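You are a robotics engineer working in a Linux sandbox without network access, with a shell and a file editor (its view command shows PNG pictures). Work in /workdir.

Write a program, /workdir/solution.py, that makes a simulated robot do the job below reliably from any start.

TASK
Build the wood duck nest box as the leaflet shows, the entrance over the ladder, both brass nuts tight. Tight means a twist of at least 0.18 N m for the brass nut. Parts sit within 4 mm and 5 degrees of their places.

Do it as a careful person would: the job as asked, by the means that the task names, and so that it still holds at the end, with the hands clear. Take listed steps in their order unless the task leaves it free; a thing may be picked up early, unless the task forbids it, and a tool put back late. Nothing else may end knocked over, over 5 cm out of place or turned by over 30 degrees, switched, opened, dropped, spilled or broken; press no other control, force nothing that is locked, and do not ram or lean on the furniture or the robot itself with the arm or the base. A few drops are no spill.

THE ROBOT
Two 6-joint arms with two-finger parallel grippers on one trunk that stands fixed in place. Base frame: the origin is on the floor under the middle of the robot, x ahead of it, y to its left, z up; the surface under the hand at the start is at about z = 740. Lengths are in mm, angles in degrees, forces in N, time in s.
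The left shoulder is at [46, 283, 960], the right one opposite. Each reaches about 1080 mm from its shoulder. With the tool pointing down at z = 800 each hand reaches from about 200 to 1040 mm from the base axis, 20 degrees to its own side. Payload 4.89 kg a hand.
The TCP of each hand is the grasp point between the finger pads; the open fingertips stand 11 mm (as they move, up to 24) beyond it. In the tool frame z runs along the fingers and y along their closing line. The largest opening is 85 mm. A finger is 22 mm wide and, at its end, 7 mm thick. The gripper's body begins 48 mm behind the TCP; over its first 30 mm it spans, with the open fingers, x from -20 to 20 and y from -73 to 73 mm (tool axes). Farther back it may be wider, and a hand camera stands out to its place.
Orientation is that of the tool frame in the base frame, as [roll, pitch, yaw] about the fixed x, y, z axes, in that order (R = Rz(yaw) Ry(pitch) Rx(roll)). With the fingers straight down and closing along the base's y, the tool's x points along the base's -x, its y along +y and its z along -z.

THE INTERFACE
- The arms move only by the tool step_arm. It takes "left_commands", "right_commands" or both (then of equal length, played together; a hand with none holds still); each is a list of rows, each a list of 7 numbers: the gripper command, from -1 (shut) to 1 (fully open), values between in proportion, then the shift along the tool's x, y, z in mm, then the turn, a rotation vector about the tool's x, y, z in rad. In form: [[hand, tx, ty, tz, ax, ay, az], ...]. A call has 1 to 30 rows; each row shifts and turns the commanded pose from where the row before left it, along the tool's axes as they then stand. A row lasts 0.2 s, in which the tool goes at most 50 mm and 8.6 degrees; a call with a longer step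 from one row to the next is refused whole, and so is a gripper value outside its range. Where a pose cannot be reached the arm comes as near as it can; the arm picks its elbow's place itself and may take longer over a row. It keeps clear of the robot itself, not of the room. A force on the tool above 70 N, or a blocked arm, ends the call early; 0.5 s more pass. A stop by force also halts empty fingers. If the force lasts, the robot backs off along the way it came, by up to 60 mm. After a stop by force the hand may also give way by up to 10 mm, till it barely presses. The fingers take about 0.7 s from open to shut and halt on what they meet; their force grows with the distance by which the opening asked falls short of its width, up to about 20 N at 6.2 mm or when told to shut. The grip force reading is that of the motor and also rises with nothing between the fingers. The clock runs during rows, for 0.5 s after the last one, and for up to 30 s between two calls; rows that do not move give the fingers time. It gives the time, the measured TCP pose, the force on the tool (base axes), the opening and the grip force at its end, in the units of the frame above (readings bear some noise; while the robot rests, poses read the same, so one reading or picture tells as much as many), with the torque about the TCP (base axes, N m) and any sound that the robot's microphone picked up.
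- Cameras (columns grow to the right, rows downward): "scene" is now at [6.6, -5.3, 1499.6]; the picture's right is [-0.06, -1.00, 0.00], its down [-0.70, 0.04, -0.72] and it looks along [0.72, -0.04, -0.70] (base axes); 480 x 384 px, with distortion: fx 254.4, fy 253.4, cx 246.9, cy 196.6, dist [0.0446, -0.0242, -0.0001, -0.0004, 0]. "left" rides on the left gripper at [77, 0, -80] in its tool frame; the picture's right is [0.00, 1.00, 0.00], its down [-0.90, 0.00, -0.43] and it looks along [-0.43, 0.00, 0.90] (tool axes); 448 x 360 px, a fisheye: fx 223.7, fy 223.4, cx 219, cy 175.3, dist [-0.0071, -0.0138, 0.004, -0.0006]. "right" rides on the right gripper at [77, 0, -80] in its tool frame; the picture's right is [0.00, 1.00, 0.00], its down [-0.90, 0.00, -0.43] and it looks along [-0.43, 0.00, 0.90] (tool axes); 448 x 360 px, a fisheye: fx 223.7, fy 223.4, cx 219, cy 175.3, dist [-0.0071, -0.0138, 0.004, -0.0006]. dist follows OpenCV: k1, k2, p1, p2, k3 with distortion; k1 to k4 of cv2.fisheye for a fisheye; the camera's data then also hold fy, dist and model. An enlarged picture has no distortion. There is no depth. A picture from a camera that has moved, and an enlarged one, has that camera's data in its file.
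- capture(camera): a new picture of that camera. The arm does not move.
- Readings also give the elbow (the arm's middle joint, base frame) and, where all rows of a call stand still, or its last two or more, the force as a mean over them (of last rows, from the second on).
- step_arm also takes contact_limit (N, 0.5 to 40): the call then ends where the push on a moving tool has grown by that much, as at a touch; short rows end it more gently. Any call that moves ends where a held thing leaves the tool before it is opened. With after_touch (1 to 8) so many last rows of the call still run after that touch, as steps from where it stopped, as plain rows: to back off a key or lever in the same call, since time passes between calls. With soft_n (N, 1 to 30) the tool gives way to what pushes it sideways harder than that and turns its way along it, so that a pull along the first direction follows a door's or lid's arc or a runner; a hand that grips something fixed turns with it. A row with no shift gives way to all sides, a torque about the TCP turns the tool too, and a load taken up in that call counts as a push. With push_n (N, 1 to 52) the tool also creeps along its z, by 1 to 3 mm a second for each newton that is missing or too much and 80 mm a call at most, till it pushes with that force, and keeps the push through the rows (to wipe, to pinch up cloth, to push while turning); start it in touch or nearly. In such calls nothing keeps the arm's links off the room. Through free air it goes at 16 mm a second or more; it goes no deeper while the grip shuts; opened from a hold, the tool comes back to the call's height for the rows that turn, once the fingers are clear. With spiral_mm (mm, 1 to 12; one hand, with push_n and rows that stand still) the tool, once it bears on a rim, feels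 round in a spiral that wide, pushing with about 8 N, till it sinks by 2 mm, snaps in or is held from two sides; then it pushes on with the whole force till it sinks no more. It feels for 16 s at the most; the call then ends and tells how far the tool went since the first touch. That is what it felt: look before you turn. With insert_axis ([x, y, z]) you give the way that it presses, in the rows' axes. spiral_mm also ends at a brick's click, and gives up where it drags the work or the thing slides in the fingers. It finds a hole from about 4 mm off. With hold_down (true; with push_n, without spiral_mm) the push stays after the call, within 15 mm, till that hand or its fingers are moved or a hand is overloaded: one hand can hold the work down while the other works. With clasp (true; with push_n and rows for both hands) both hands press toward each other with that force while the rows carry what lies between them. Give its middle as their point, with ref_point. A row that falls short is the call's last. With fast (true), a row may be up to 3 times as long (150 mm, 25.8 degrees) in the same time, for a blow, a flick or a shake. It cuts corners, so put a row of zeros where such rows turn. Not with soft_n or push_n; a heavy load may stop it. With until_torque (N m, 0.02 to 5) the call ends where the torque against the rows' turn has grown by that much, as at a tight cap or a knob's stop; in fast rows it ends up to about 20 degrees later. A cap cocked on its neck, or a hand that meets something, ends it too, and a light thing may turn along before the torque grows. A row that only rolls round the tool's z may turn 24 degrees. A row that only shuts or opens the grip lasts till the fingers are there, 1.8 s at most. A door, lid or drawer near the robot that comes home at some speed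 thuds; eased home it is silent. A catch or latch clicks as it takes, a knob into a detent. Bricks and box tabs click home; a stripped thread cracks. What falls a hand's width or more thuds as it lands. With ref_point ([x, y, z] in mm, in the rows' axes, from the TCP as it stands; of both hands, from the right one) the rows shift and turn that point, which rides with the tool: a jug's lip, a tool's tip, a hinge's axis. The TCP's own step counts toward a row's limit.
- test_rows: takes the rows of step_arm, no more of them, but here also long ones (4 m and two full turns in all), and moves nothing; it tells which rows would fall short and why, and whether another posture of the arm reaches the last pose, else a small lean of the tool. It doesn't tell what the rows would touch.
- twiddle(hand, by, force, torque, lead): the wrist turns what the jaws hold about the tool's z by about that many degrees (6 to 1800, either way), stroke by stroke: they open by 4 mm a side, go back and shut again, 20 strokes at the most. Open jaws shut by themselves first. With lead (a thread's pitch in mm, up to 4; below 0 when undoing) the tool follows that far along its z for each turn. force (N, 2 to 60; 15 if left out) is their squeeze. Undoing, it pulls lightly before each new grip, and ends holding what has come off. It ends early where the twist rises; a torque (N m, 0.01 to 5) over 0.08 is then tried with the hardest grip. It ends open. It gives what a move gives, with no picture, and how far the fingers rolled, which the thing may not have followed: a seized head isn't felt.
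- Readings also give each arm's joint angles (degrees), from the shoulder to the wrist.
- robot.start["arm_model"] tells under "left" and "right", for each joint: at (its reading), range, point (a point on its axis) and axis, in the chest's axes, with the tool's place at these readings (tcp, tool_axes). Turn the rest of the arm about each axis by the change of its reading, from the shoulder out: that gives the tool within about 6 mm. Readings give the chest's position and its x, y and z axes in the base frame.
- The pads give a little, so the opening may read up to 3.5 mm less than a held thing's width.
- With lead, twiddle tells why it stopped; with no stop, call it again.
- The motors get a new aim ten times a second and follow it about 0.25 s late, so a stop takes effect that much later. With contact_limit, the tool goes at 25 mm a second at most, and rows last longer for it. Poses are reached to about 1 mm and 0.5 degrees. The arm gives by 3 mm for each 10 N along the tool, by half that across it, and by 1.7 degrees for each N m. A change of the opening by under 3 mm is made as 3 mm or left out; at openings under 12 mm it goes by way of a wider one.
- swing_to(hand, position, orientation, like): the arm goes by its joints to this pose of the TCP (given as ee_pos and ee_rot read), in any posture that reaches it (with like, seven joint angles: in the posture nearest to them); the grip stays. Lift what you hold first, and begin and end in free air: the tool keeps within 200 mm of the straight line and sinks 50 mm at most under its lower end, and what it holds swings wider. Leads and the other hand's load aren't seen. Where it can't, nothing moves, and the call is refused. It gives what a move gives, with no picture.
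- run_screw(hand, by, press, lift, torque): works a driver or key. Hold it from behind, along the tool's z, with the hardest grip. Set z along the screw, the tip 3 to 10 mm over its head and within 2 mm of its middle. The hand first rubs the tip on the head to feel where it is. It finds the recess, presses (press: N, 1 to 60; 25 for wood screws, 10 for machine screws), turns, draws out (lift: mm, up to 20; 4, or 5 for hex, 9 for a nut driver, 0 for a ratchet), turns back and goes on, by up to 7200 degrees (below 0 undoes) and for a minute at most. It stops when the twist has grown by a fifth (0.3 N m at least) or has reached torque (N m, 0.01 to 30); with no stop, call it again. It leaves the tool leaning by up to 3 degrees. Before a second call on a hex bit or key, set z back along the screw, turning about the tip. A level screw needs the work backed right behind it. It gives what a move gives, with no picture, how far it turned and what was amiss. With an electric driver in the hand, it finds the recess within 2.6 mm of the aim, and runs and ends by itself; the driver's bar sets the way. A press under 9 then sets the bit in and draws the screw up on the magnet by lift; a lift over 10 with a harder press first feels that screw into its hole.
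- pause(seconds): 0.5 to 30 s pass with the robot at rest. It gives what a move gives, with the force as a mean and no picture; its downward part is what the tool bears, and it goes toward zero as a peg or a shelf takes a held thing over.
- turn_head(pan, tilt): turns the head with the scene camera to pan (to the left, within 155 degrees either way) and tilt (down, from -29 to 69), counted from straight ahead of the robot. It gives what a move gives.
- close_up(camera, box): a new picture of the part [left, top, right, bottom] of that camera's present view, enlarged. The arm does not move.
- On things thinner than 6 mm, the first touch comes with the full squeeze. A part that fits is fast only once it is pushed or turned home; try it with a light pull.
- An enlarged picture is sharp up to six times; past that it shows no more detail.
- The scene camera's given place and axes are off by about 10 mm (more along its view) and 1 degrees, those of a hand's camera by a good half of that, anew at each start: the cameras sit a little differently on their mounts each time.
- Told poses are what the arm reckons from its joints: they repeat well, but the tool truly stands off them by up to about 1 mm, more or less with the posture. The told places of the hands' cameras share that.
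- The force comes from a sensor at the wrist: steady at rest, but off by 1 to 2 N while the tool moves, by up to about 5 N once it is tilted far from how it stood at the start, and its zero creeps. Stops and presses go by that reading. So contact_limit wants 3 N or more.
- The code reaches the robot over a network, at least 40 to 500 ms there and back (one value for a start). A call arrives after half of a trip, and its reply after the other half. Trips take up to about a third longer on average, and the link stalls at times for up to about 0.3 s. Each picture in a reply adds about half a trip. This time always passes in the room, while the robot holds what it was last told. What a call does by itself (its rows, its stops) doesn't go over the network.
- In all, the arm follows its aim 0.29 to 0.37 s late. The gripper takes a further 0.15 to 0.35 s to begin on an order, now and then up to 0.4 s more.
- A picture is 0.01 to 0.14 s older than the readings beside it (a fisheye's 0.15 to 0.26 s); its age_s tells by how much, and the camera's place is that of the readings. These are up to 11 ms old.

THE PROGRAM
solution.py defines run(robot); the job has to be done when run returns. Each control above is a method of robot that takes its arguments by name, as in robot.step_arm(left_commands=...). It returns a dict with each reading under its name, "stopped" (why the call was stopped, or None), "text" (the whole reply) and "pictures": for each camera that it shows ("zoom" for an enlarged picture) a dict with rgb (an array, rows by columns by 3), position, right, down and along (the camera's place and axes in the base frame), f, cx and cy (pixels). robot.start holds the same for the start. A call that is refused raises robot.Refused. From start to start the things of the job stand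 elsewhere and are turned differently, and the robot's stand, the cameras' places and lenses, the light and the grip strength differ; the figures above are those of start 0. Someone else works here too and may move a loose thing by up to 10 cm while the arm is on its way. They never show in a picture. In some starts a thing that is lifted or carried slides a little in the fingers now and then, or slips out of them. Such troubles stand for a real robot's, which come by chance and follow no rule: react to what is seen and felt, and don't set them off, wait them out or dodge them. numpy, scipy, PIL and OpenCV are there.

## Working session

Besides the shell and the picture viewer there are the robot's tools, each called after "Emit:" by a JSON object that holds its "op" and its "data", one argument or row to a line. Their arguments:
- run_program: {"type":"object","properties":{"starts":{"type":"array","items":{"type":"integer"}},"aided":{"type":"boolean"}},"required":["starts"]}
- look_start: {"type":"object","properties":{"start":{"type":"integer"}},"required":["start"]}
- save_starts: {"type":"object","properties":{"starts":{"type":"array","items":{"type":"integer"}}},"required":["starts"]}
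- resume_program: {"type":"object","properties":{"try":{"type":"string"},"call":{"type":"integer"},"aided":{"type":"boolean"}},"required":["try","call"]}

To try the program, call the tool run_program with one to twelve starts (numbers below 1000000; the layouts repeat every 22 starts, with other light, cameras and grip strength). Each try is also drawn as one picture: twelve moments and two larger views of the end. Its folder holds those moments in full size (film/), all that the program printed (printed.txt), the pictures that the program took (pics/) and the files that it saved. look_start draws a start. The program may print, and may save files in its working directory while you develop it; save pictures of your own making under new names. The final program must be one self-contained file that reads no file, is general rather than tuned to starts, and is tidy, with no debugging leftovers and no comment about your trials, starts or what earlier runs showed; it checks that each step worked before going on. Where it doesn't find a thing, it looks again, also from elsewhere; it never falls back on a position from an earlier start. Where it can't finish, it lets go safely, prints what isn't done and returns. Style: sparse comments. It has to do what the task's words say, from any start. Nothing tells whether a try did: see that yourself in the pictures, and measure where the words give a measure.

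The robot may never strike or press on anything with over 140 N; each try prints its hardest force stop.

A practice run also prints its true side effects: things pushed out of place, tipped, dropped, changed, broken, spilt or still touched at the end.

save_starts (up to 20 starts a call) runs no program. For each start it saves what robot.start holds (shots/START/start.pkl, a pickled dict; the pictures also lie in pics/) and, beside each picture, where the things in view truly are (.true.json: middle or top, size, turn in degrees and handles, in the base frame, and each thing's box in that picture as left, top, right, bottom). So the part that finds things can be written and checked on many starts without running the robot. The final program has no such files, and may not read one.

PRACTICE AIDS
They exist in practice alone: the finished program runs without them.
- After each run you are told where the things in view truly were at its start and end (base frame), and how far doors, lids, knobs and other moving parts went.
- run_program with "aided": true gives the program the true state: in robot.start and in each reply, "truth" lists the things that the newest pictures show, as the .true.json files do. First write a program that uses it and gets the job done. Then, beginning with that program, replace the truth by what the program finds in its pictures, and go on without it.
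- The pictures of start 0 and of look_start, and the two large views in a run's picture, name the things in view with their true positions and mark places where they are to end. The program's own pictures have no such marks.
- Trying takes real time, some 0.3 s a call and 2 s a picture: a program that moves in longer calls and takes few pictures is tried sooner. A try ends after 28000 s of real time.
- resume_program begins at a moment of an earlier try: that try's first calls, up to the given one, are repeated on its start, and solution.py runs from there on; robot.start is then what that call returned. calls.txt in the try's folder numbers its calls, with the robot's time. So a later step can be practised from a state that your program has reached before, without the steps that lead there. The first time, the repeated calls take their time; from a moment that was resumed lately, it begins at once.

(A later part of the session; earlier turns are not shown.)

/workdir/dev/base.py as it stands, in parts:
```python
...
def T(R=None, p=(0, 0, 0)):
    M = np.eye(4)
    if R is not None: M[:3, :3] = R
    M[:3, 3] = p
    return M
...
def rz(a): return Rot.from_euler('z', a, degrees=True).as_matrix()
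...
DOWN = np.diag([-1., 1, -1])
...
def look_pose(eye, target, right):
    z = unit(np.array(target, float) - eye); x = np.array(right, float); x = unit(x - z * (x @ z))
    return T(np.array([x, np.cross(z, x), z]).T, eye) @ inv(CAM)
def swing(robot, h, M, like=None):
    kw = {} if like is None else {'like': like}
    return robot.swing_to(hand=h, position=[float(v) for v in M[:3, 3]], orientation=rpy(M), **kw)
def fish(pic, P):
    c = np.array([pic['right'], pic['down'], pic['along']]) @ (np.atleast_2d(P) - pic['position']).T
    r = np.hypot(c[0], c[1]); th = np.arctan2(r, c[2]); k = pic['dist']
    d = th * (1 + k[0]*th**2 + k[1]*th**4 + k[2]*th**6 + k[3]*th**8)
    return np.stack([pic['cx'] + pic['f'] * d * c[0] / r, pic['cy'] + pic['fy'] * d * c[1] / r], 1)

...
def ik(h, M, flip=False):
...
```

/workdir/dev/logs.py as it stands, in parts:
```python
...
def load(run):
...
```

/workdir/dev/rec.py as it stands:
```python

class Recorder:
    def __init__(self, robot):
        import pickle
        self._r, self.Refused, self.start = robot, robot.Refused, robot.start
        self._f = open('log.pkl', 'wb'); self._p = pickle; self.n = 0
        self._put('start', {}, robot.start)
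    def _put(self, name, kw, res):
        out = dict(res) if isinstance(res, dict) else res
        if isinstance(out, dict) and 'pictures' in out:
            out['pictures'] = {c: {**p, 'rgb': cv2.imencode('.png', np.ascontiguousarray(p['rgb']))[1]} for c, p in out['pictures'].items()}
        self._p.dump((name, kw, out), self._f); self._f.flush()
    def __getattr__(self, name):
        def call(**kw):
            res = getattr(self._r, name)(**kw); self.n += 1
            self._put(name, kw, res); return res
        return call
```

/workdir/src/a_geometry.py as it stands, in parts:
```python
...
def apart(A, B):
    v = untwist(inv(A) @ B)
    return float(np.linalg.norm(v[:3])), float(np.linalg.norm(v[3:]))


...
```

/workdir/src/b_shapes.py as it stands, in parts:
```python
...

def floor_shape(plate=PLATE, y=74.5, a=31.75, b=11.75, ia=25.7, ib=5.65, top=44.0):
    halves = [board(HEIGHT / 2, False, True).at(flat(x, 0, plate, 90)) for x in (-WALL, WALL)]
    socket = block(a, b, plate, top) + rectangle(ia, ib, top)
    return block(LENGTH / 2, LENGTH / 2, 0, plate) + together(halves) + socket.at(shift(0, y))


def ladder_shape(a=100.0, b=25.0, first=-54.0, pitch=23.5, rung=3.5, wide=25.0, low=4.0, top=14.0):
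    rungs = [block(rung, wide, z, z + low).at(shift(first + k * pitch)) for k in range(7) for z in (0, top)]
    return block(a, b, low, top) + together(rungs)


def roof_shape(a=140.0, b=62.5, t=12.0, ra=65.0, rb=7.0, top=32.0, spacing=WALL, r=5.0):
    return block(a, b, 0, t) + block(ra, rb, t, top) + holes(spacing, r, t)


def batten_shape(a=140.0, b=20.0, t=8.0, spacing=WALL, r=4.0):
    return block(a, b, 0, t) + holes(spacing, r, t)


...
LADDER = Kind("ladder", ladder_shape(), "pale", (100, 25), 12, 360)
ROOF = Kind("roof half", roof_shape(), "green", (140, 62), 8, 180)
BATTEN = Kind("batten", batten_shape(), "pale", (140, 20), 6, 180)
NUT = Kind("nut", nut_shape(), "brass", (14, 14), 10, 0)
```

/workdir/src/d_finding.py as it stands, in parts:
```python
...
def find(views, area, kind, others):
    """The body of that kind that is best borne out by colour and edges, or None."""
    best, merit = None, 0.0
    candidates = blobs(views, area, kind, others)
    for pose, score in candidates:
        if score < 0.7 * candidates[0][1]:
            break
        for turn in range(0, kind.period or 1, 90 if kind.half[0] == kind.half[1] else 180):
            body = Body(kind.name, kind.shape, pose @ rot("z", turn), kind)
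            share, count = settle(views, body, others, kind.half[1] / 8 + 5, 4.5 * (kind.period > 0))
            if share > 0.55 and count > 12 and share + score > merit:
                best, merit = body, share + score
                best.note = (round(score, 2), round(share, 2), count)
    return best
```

View /workdir/dev/v/a.png

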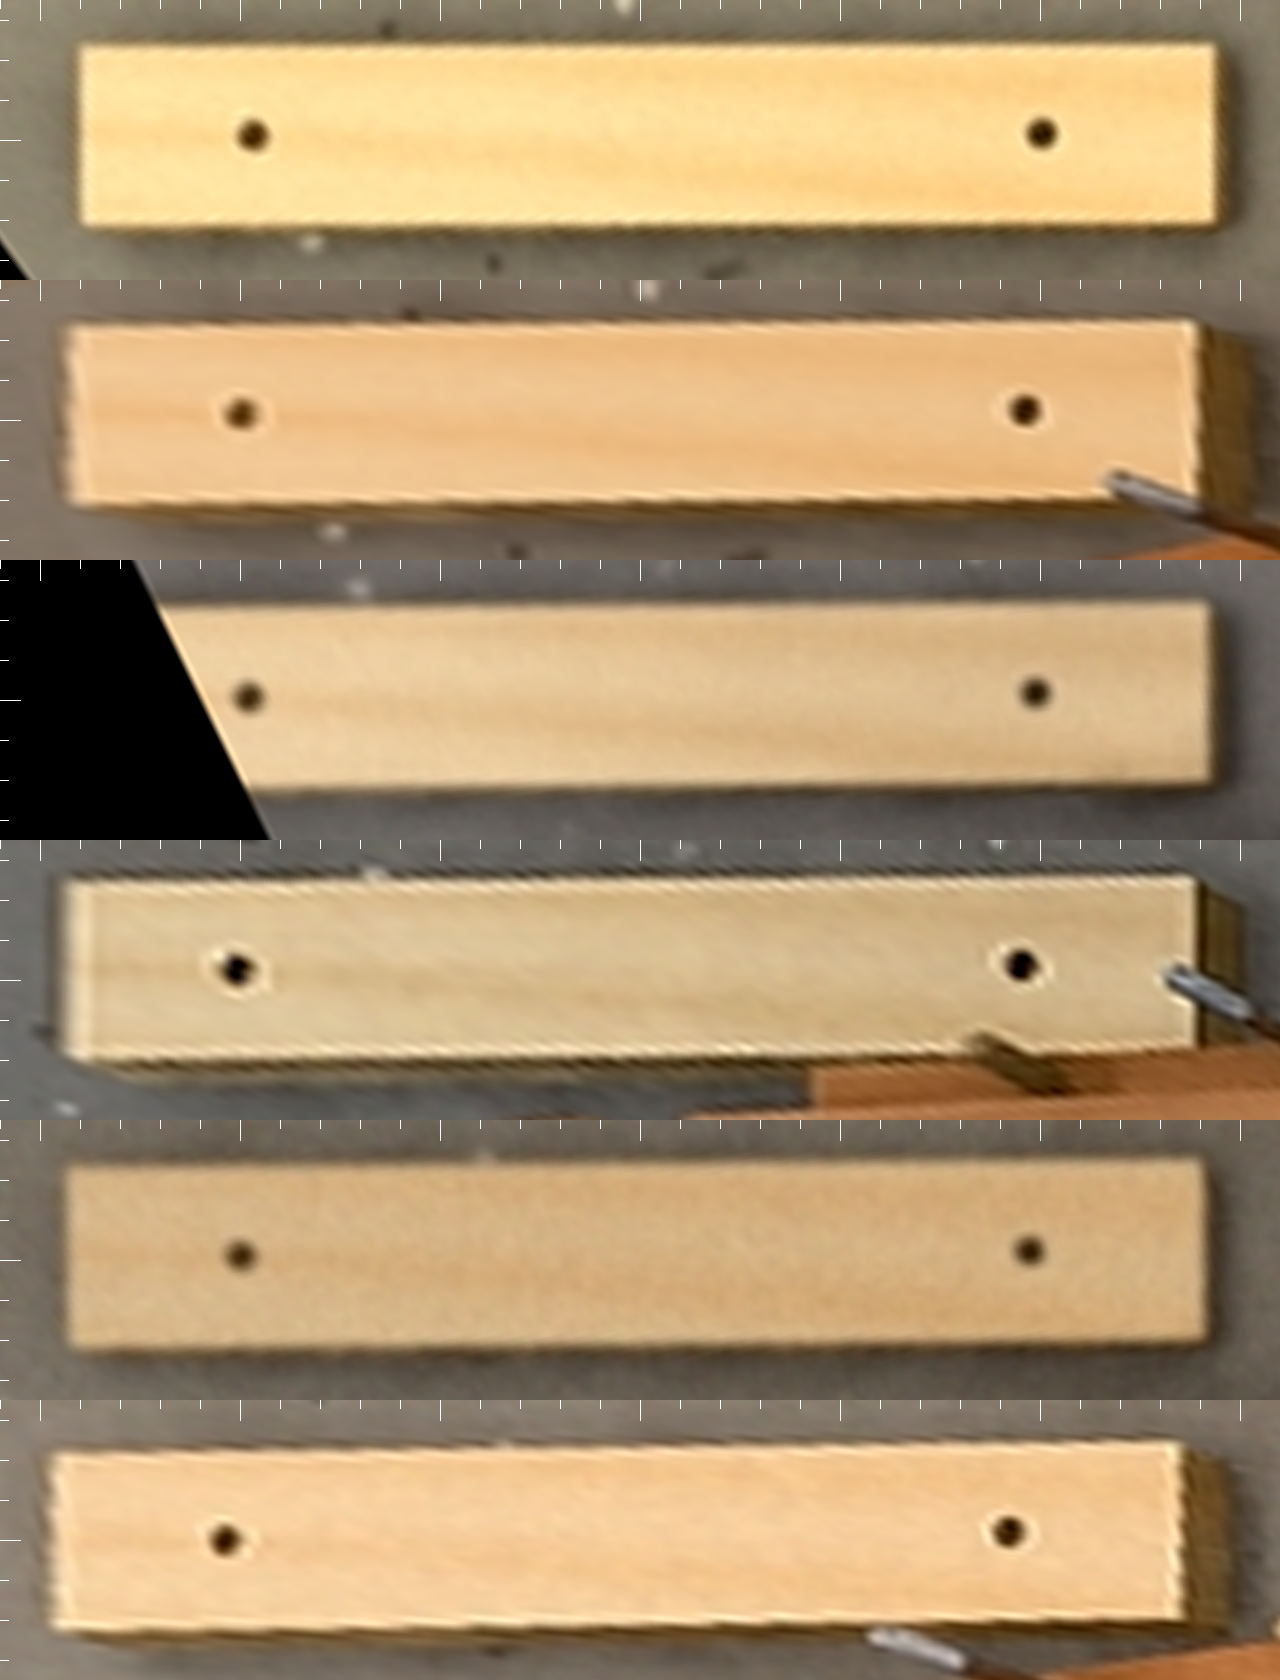

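View /workdir/dev/v/b.png

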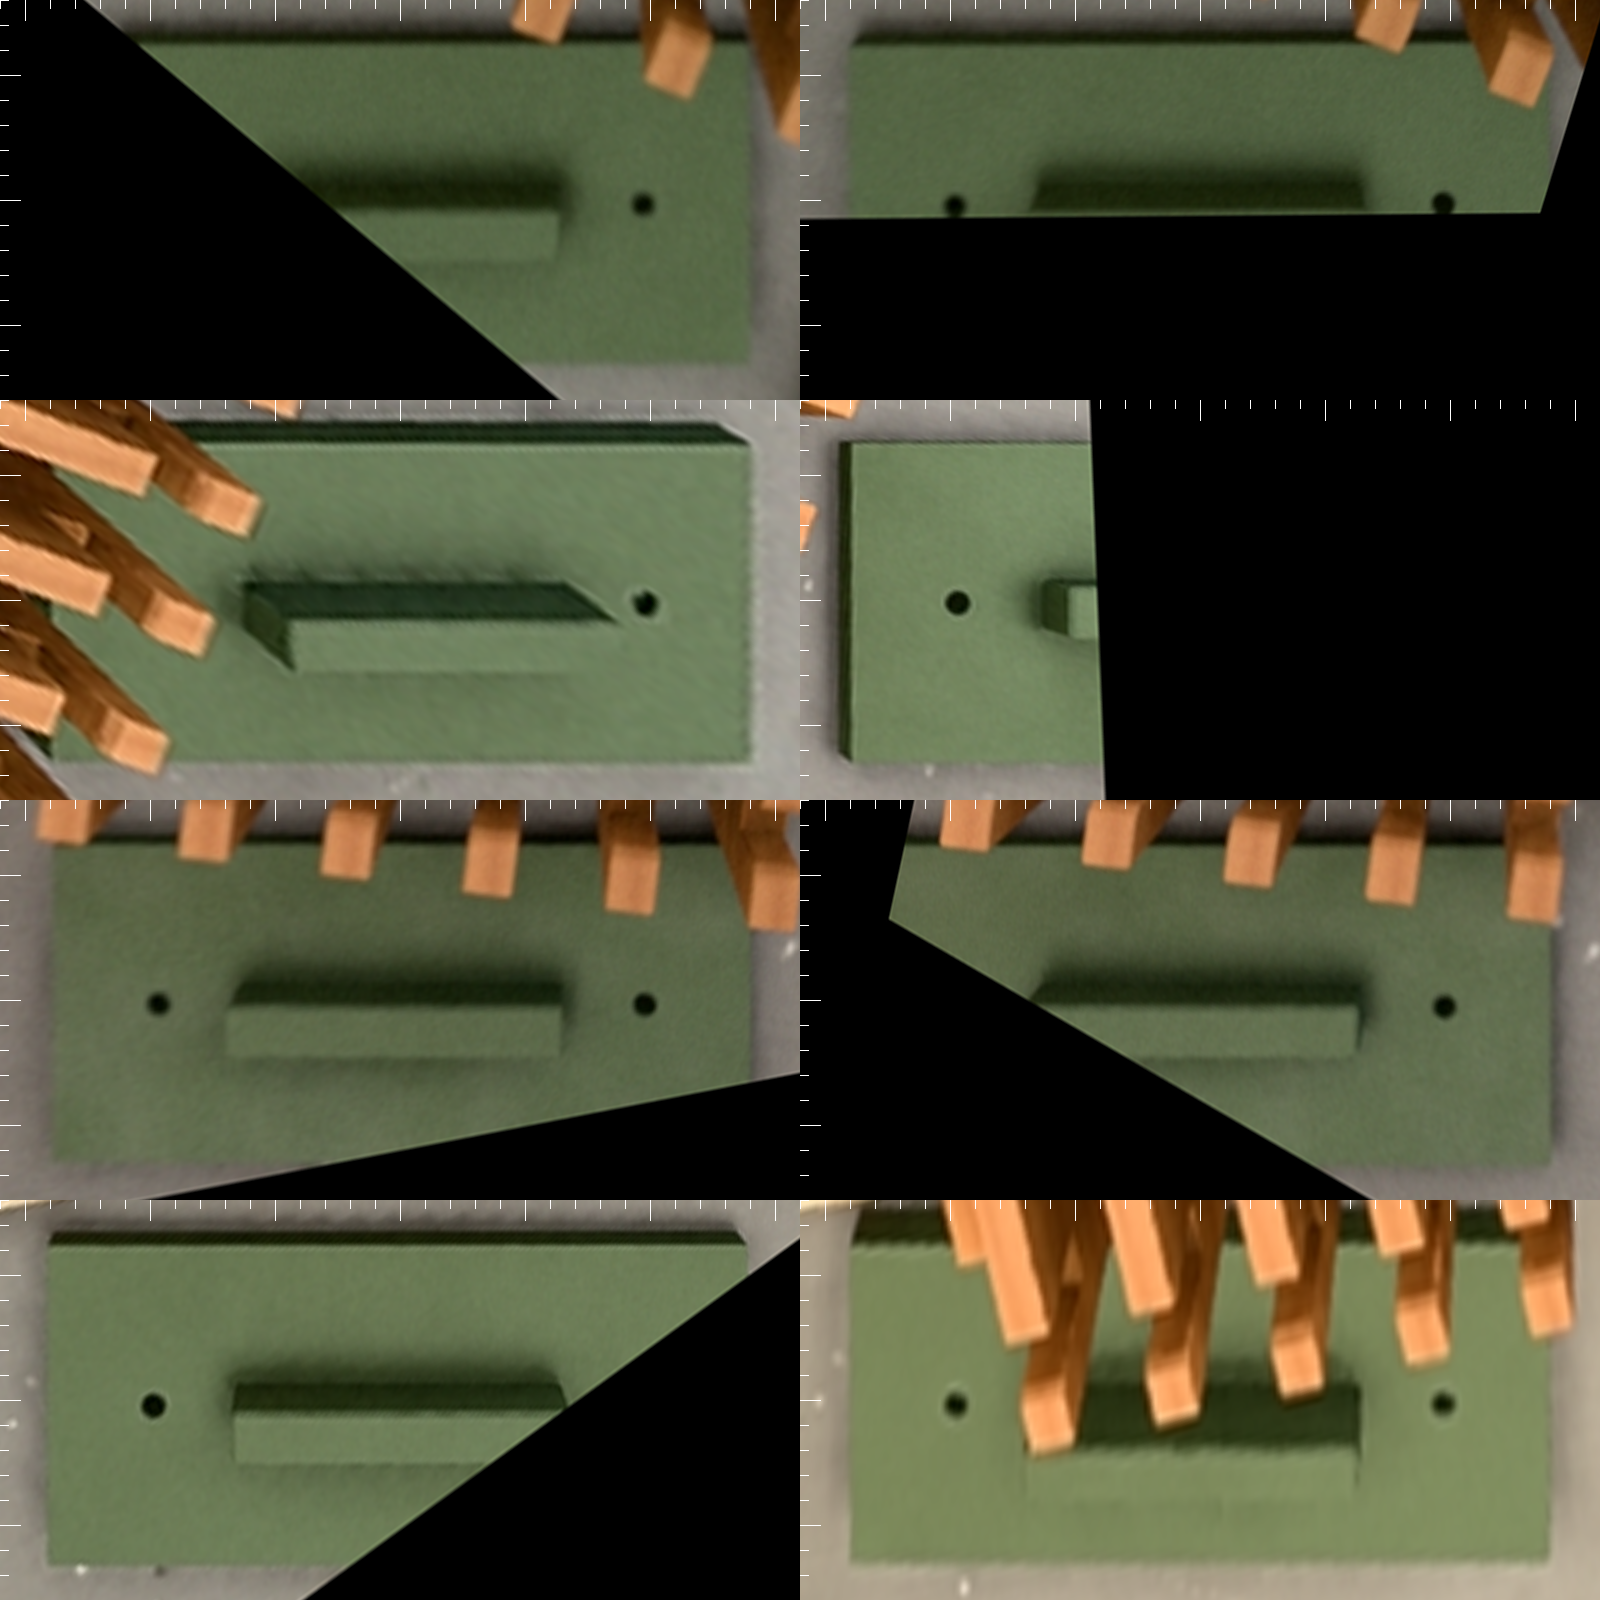

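```bash
cd /workdir; sed -i 's/def roof_shape(a=140.0, b=62.5, t=12.0, ra=65.0, rb=7.0, top=32.0, spacing=WALL, r=5.0)/def roof_shape(a=140.0, b=64.0, t=12.0, ra=65.0, rb=10.0, top=32.0, spacing=WALL, r=4.6)/; s/def batten_shape(a=140.0, b=20.0, t=8.0, spacing=WALL, r=4.0)/def batten_shape(a=140.0, b=22.5, t=12.0, spacing=WALL, r=3.7)/; s/"pale", (140, 20), 6, 180/"pale", (140, 22.5), 9, 180/; s/"green", (140, 62)/"green", (140, 64)/' src/b_shapes.py
python - <<'EOF'
s=open('/workdir/src/d_finding.py').read()
s=s.replace('''            if share > 0.55 and count > 12 and share + score > merit:''','''            taken = any(b.kind is kind and apart(b.pose, body.pose)[0] < 1.5 * kind.half[1] for b in others)
            if share > 0.55 and count > 12 and share + score > merit and not taken:''')
open('/workdir/src/d_finding.py','w').write(s)
EOF
cd dev; python t_find.py | grep -v "floor\|ladder" | grep -i "NO\|batten\|roof"; python t_dims.py
```

```text
   roof half  956.4  392.4   92.2 (0.86, 0.91, 456)  0.6s
   roof half 1056.1 -231.3   77.4 (0.81, 0.94, 399)  0.5s
   batten     951.3 -572.0  167.5 (0.91, 0.78, 207)  0.6s
   roof half  975.1  327.4  100.2 (0.92, 0.89, 513)  0.6s
   roof half 1081.0 -226.5   80.2 (0.82, 0.94, 337)  0.5s
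   batten     777.5 -544.1  167.8 (0.91, 0.88, 357)  0.6s
   roof half 1072.5 -344.3  155.9 (0.96, 0.95, 287)  0.6s
   roof half  960.1  291.7   84.3 (0.9, 0.92, 499)  0.5s
   batten     742.1 -568.7    5.1 (0.99, 0.95, 354)  0.6s
   NO nut [(array([1239.2,  619.2]), 0.48), (array([624.2, 622.2]), 0.4), (array([624.2, 577.2]), 0.4)]
   roof half  965.3  365.8   93.2 (0.89, 0.87, 495)  0.7s
   roof half 1064.7 -316.1   12.4 (0.84, 0.9, 374)  0.6s
   batten     801.4 -551.9   16.7 (0.93, 0.91, 346)  0.7s
   roof half  979.0  362.9  101.4 (0.9, 0.91, 500)  0.6s
   roof half  998.4 -301.7  112.4 (0.9, 0.9, 509)  0.5s
   batten     723.7 -551.8   11.5 (0.96, 0.9, 357)  0.6s
   roof half 1067.4 -347.6   20.7 (0.87, 0.92, 377)  0.7s
   roof half  961.1  306.6   97.3 (0.88, 0.88, 584)  0.6s
   batten     772.2 -558.7    1.0 (0.96, 0.96, 320)  0.7s
   roof half 1004.6 -425.6   76.9 (0.89, 0.93, 394)  0.6s
   roof half  970.7  414.5  100.7 (0.91, 0.89, 460)  0.6s
   batten     752.3 -549.3   -2.0 (0.91, 0.94, 403)  0.6s
   roof half  981.1  319.7   90.6 (0.94, 0.88, 585)  0.6s
   roof half 1058.7 -278.1   98.7 (0.8, 0.89, 391)  0.5s
   batten     968.9 -533.4  177.5 (0.89, 0.79, 231)  0.6s
   roof half 1057.3 -309.8    1.1 (0.91, 0.94, 391)  0.6s
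   roof half  967.7  339.1   85.2 (0.92, 0.9, 518)  0.6s
   batten     900.6 -554.3  172.1 (0.92, 0.82, 272)  0.7s
   roof half 1058.6 -295.5    5.2 (0.95, 0.94, 426)  0.7s
   roof half 1006.3  384.5   96.6 (0.86, 0.9, 428)  0.5s
   batten     831.7 -544.8  167.3 (0.88, 0.82, 314)  0.7s
   roof half 1050.7 -297.3  174.2 (0.93, 0.91, 366)  0.7s
   roof half  955.2  330.9   86.4 (0.88, 0.87, 561)  0.6s
   batten     753.8 -552.4  171.7 (0.94, 0.93, 370)  0.7s
   roof half 1029.5 -259.5    2.1 (0.9, 0.9, 423)  0.6s
   roof half  960.2  342.7   96.3 (0.89, 0.86, 513)  0.6s
   batten     752.1 -547.4    3.2 (0.93, 0.96, 358)  0.6s
   roof half 1001.0 -342.2   70.5 (0.92, 0.94, 444)  0.6s
   roof half  962.1  333.7   95.6 (0.92, 0.91, 558)  0.6s
   batten     792.0 -543.3  175.7 (0.98, 0.96, 342)  0.6s
   roof half 1079.1 -255.6  154.6 (0.92, 0.91, 392)  0.6s
   roof half  962.5  326.5   91.1 (0.92, 0.87, 525)  0.5s
   batten     814.5 -569.1   18.2 (0.92, 0.92, 308)  0.6s
   roof half 1070.4 -328.9   80.7 (0.86, 0.93, 319)  0.6s
   roof half  948.3  337.8   91.5 (0.88, 0.86, 493)  0.5s
   batten     764.6 -541.3  172.4 (0.9, 0.97, 358)  0.6s
   NO nut [(array([ 669.2, -186.8]), 0.5), (array([ 624.2, -384.8]), 0.4), (array([ 624.2, -477.8]), 0.39)]
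roof_shape {'a': 140.08, 'b': 64.01, 't': 12.0, 'ra': 64.35, 'rb': 9.8, 'top': 30.82, 'spacing': 97.51, 'r': 4.01} inl 0.92
batten_shape {'a': 140.32, 'b': 22.28, 't': 11.72, 'spacing': 97.61, 'r': 3.12} inl 0.90
ladder_shape {'a': 99.89, 'b': 25.21, 'first': -52.32, 'pitch': 23.11, 'rung': 4.1, 'wide': 25.03, 'low': 4.78, 'top': 13.63} inl 0.85
nut_shape {'r': 13.94, 't': 15.03, 'hole': 2.61} inl 0.84
floor_shape {'plate': 18.22, 'y': 75.0, 'a': 31.92, 'b': 11.95, 'ia': 25.11, 'ib': 5.04, 'top': 43.72} inl 0.90
```

```bash
cd /workdir; python - <<'EOF'
import pickle, numpy as np
for s in (0,3,8,11,19):
    d=pickle.load(open(f'shots/{s}/start.pkl','rb'))
    print(s,d['chest position'],d['chest axes'],d['left_ee_pos'],d['right_ee_pos'],d['head pan, tilt'], d['pictures']['scene']['position'])
    if s in (0,):
        for h in ('left','right'):
            for k,v in d['arm_model'][h].items(): print(h,k,v)
        print(d.keys())
    else: print(d['arm_model']['left']['point'][:2])
print(d['text'][:1500])
EOF
sed -i 's/def floor_shape(plate=PLATE, y=74.5, a=31.75, b=11.75, ia=25.7, ib=5.65, top=44.0)/def floor_shape(plate=PLATE, y=75.0, a=31.8, b=11.8, ia=25.6, ib=5.6, top=44.0)/; s/first=-54.0, pitch=23.5, rung=3.5/first=-52.2, pitch=23.1, rung=4.0/; s/b=22.5, t=12.0, spacing=WALL, r=3.7/b=22.1, t=12.0, spacing=WALL, r=3.6/; s/rb=10.0, top=32.0/rb=10.0, top=31.0/' src/b_shapes.py
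```

```text
0 [-0.1, -0.0, 960.0] [[1.0, 0.0, 0.0], [0.0, 1.0, 0.0], [0.0, 0.0, 1.0]] [655.8, 225.1, 1080.0] [561.9, -432.9, 996.5] [-3.3, 44.2] [   6.6   -5.3 1499.6]
left at [5.76, 16.79, 0.0, 79.8, 96.6, 89.99, 5.76]
left range [[-170.0, 170.0], [-95.0, 112.0], [0.0, 0.0], [2.0, 164.0], [-66.0, 273.0], [-170.0, 170.0], [-175.0, 175.0]]
left point [[60.0, 420.0, 0.0], [46.1, 282.7, 0.0], [46.1, 282.7, 0.0], [181.5, 400.7, 406.9], [568.9, 361.6, 361.9], [556.2, 235.2, 361.9], [655.7, 225.2, 261.9]]
left axis [[0.0, 0.0, -1.0], [0.1004, 0.9949, 0.0], [0.0, 0.0, 0.0], [0.1004, 0.9949, 0.0], [-0.1004, -0.9949, 0.0], [0.9949, -0.1004, 0.0001], [-0.0001, 0.0002, 1.0]]
left slides [False, False, False, False, False, False, False]
left tcp [655.7, 225.1, 119.9]
left tool_axes [[-1.0, 0.0001, -0.0001], [0.0001, 1.0, -0.0002], [0.0001, -0.0002, -1.0]]
right at [-16.94, 2.71, 0.0, 109.14, 111.87, 90.0, -16.96]
right range [[-170.0, 170.0], [-95.0, 112.0], [0.0, 0.0], [2.0, 164.0], [-66.0, 273.0], [-170.0, 170.0], [-175.0, 175.0]]
right point [[60.0, -420.0, 0.0], [100.2, -288.0, 0.0], [100.2, -288.0, 0.0], [81.3, -419.2, 424.5], [429.3, -525.2, 278.6], [466.3, -403.7, 278.6], [562.0, -432.9, 178.6]]
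right axis [[0.0, 0.0, 1.0], [0.2914, 0.9566, 0.0], [0.0, 0.0, 0.0], [0.2914, 0.9566, 0.0], [-0.2914, -0.9566, 0.0], [-0.9566, 0.2914, -0.0003], [0.0003, 0.0, -1.0]]
right slides [False, False, False, False, False, False, False]
right tcp [562.0, -432.9, 36.6]
right tool_axes [[-1.0, -0.0003, -0.0003], [-0.0003, 1.0, 0.0], [0.0003, 0.0, -1.0]]
dict_keys(['stopped', 'text', 'clock', 'left_ee_pos', 'left_ee_rot', 'left_wrist_force', 'left_wrist_torque', 'left_finger_gap', 'left_grasp_force', 'left_joint angles', 'left_elbow', 'right_ee_pos', 'right_ee_rot', 'right_wrist_force', 'right_wrist_torque', 'right_finger_gap', 'right_grasp_force', 'right_joint angles', 'right_elbow', 'chest position', 'chest axes', 'head pan, tilt', 'pictures', 'arm_model'])
3 [-0.0, 0.1, 960.0] [[1.0, -0.0004, 0.0], [0.0004, 1.0, 0.0], [0.0, 0.0, 1.0]] [515.7, 219.2, 1097.9] [602.2, -387.5, 1044.2] [1.3, 45.6] [   9.4    2.2 1493.3]
[[60.0, 420.0, 0.0], [40.5, 283.4, 0.0]]
8 [-0.1, -0.0, 960.0] [[1.0, 0.0, 0.0], [0.0, 1.0, 0.0], [0.0, 0.0, 1.0]] [566.5, 213.1, 1014.2] [561.1, -361.2, 1013.3] [1.6, 44.2] [   6.7    2.7 1499.6]
[[60.0, 420.0, 0.0], [40.7, 283.3, 0.0]]
11 [0.0, 0.0, 960.2] [[1.0, 0.0, 0.0], [0.0, 1.0, 0.0], [0.0, 0.0, 1.0]] [636.1, 188.5, 1033.5] [571.8, -292.9, 1036.5] [-3.1, 34.8] [  14.4   -5.4 1515.6]
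[[60.0, 420.0, 0.0], [37.4, 283.9, 0.0]]
19 [0.0, -0.0, 960.0] [[1.0, 0.0, 0.0], [0.0, 1.0, 0.0], [0.0, 0.0, 1.0]] [550.3, 102.4, 1046.8] [544.5, -299.9, 1058.7] [-0.5, 38.9] [ 1.1500e+01 -9.0000e-01  1.5086e+03]
[[60.0, 420.0, 0.0], [13.5, 290.1, 0.0]]
clock: 0.0
left_ee_pos: [550.3, 102.4, 1046.8]
left_ee_rot: [180.0, 0.0, -180.0]
left_wrist_force: [0.0, 0.0, 0.0]
left_wrist_torque: [0.0, 0.0, 0.0]
left_finger_gap: 85.2
left_grasp_force: 0.0
left_joint angles: [19.7, 11.8, 0.0, 91.1, 102.8, 90.0, 19.6]
left_elbow: [139.1, 384.1, 1376.0]
right_ee_pos: [544.5, -299.9, 1058.7]
right_ee_rot: [-180.0, 0.1, 180.0]
right_wrist_force: [0.0, 0.0, 0.0]
right_wrist_torque: [0.0, 0.0, 0.0]
right_finger_gap: 85.2
right_grasp_force: 0.0
right_joint angles: [-1.7, -0.3, 0.0, 102.8, 102.5, 90.0, -1.7]
right_elbow: [58.0, -413.0, 1385.0]
chest position: [0.0, -0.0, 960.0]
chest axes: [[1.0, 0.0, 0.0], [0.0, 1.0, 0.0], [0.0, 0.0, 1.0]]
head pan, tilt: [-0.5, 38.9]
```

```bash
cd /workdir; cat dev/base.py dev/rec.py > solution.py; cat >> solution.py <<'EOF'

def run(robot):
    robot = Recorder(robot)
    swing(robot,'left',T(DOWN,(600,100,1080)))
    swing(robot,'right',look_pose(np.array([600.,-230,1200]),(580,100,1200),(1,0,0)))
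    robot.pause(seconds=0.6)
    robot.capture(camera='right'); robot.close_up(camera='right',box=[119,75,319,275])
    swing(robot,'left',T(rz(90)@DOWN,(600,100,1080)))
    robot.pause(seconds=0.6)
    robot.close_up(camera='right',box=[119,75,319,275])
    swing(robot,'right',T(DOWN,(500,-500,1100)))
    swing(robot,'left',T(rz(90)@DOWN,(700,600,1050)))
    swing(robot,'left',look_pose(np.array([740.,640,880]),(740,467,815),(1,0,0)))
    robot.pause(seconds=0.6)
    p=robot.capture(camera='left')['pictures']['left']
    for X in ((740,467,830),(806,467,815)):
        c=fish(p,np.array(X,float))[0]; robot.close_up(camera='left',box=[int(c[0]-35),int(c[1]-35),int(c[0]+35),int(c[1]+35)])
EOF
cd dev; python - <<'EOF'
from base import *
print(ik('right',look_pose(np.array([600.,-230,1200]),(580,100,1200),(1,0,0))), ik('right',look_pose(np.array([600.,-230,1200]),(580,100,1200),(1,0,0)),True))
M=look_pose(np.array([740.,640,880]),(740,467,815),(1,0,0)); print(M, ik('left',M))
M=look_pose(np.array([740.,640,880]),(740,467,815),(-1,0,0)); print(M, ik('left',M))
EOF
```

```text
[ -6.01817215  41.86133608   0.          75.97516815 -43.08644479
  27.07866673 -68.77338063] [ -6.01817215  27.82996914   0.         113.89345707 160.80047719
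 -27.07866673 111.22661937]
[[ 1.66533454e-16  1.00000000e+00  2.77555756e-17  7.40000000e+02]
 [ 7.20229274e-01 -8.45547182e-17 -6.93736112e-01  5.29043457e+02]
 [-6.93736112e-01  1.46130978e-16 -7.20229274e-01  8.75799339e+02]
 [ 0.00000000e+00  0.00000000e+00  0.00000000e+00  1.00000000e+00]] [ -32.67413588   42.04464653    0.           75.18859278   89.75871818
   54.27076198 -131.68449382]
[[-1.66533454e-16 -1.00000000e+00 -2.77555756e-17  7.40000000e+02]
 [ 8.52212948e-02  3.25903621e-17 -9.96362048e-01  5.53728996e+02]
 [ 9.96362048e-01 -1.65655158e-16  8.52212948e-02  8.10097826e+02]
 [ 0.00000000e+00  0.00000000e+00  0.00000000e+00  1.00000000e+00]] [-38.80323347  79.01160558   0.          33.87524839  15.11446339
  39.06172544  -6.04971921]
```

Emit:
{"op": "run_program", "data": {
  "starts": [0]
}}

```text
start 0: the program crashed; ended at 3 s after 2 calls; force stops 0; side effects: none; picture: runs/008_start0/film.png
truly, at the start (base frame, mm): nest box floor middle [805.0, -7.0, 777.0], turned -90.0 degrees; wall board middle [740.0, 247.0, 804.0], turned 0.0 degrees; wall board middle [740.0, -247.0, 804.0], turned 0.0 degrees; wall board middle [740.0, 291.0, 804.0], turned 0.0 degrees; wall board middle [740.0, -291.0, 804.0], turned 0.0 degrees; wall board middle [740.0, 335.0, 804.0], turned 0.0 degrees; wall board middle [740.0, -335.0, 804.0], turned 0.0 degrees; wall board middle [740.0, 379.0, 804.0], turned 0.0 degrees; wall board middle [740.0, -379.0, 804.0], turned 0.0 degrees; entrance board middle [740.0, 203.0, 804.0], turned 0.0 degrees; wall board middle [740.0, -203.0, 804.0], turned 0.0 degrees; wall board middle [740.0, 423.0, 804.0], turned 0.0 degrees; wall board middle [740.0, -423.0, 804.0], turned 0.0 degrees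; top board middle [740.0, 467.0, 795.0], turned 0.0 degrees; top board middle [740.0, -467.0, 795.0], turned 0.0 degrees; duckling ladder middle [619.0, 17.0, 749.0], turned -5.0 degrees
truly, at the end (base frame, mm): nest box floor middle [805.0, -7.0, 777.0], turned -90.0 degrees; wall board middle [740.0, 247.0, 804.0], turned 0.0 degrees; wall board middle [740.0, -247.0, 804.0], turned 0.0 degrees; wall board middle [740.0, 291.0, 804.0], turned 0.0 degrees; wall board middle [740.0, -291.0, 804.0], turned 0.0 degrees; wall board middle [740.0, 335.0, 804.0], turned 0.0 degrees; wall board middle [740.0, -335.0, 804.0], turned 0.0 degrees; wall board middle [740.0, 379.0, 804.0], turned 0.0 degrees; wall board middle [740.0, -379.0, 804.0], turned 0.0 degrees; entrance board middle [740.0, 203.0, 804.0], turned 0.0 degrees; wall board middle [740.0, -203.0, 804.0], turned 0.0 degrees; wall board middle [740.0, 423.0, 804.0], turned 0.0 degrees; wall board middle [740.0, -423.0, 804.0], turned 0.0 degrees; top board middle [740.0, 467.0, 795.0], turned 0.0 degrees; top board middle [740.0, -467.0, 795.0], turned 0.0 degrees; duckling ladder middle [619.0, 17.0, 749.0], turned -5.0 degrees
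Traceback (most recent call last):
  File "solution.py", line 92, in run
    swing(robot,'right',look_pose(np.array([600.,-230,1200]),(580,100,1200),(1,0,0)))
    ~~~~~^^^^^^^^^^^^^^^^^^^^^^^^^^^^^^^^^^^^^^^^^^^^^^^^^^^^^^^^^^^^^^^^^^^^^^^^^^^^
  File "solution.py", line 26, in swing
    return robot.swing_to(hand=h, position=[float(v) for v in M[:3, 3]], orientation=rpy(M), **kw)
           ~~~~~~~~~~~~~~^^^^^^^^^^^^^^^^^^^^^^^^^^^^^^^^^^^^^^^^^^^^^^^^^^^^^^^^^^^^^^^^^^^^^^^^^
  File "solution.py", line 85, in call
    res = getattr(self._r, name)(**kw); self.n += 1
Refused: it found no way there; nothing moved
```

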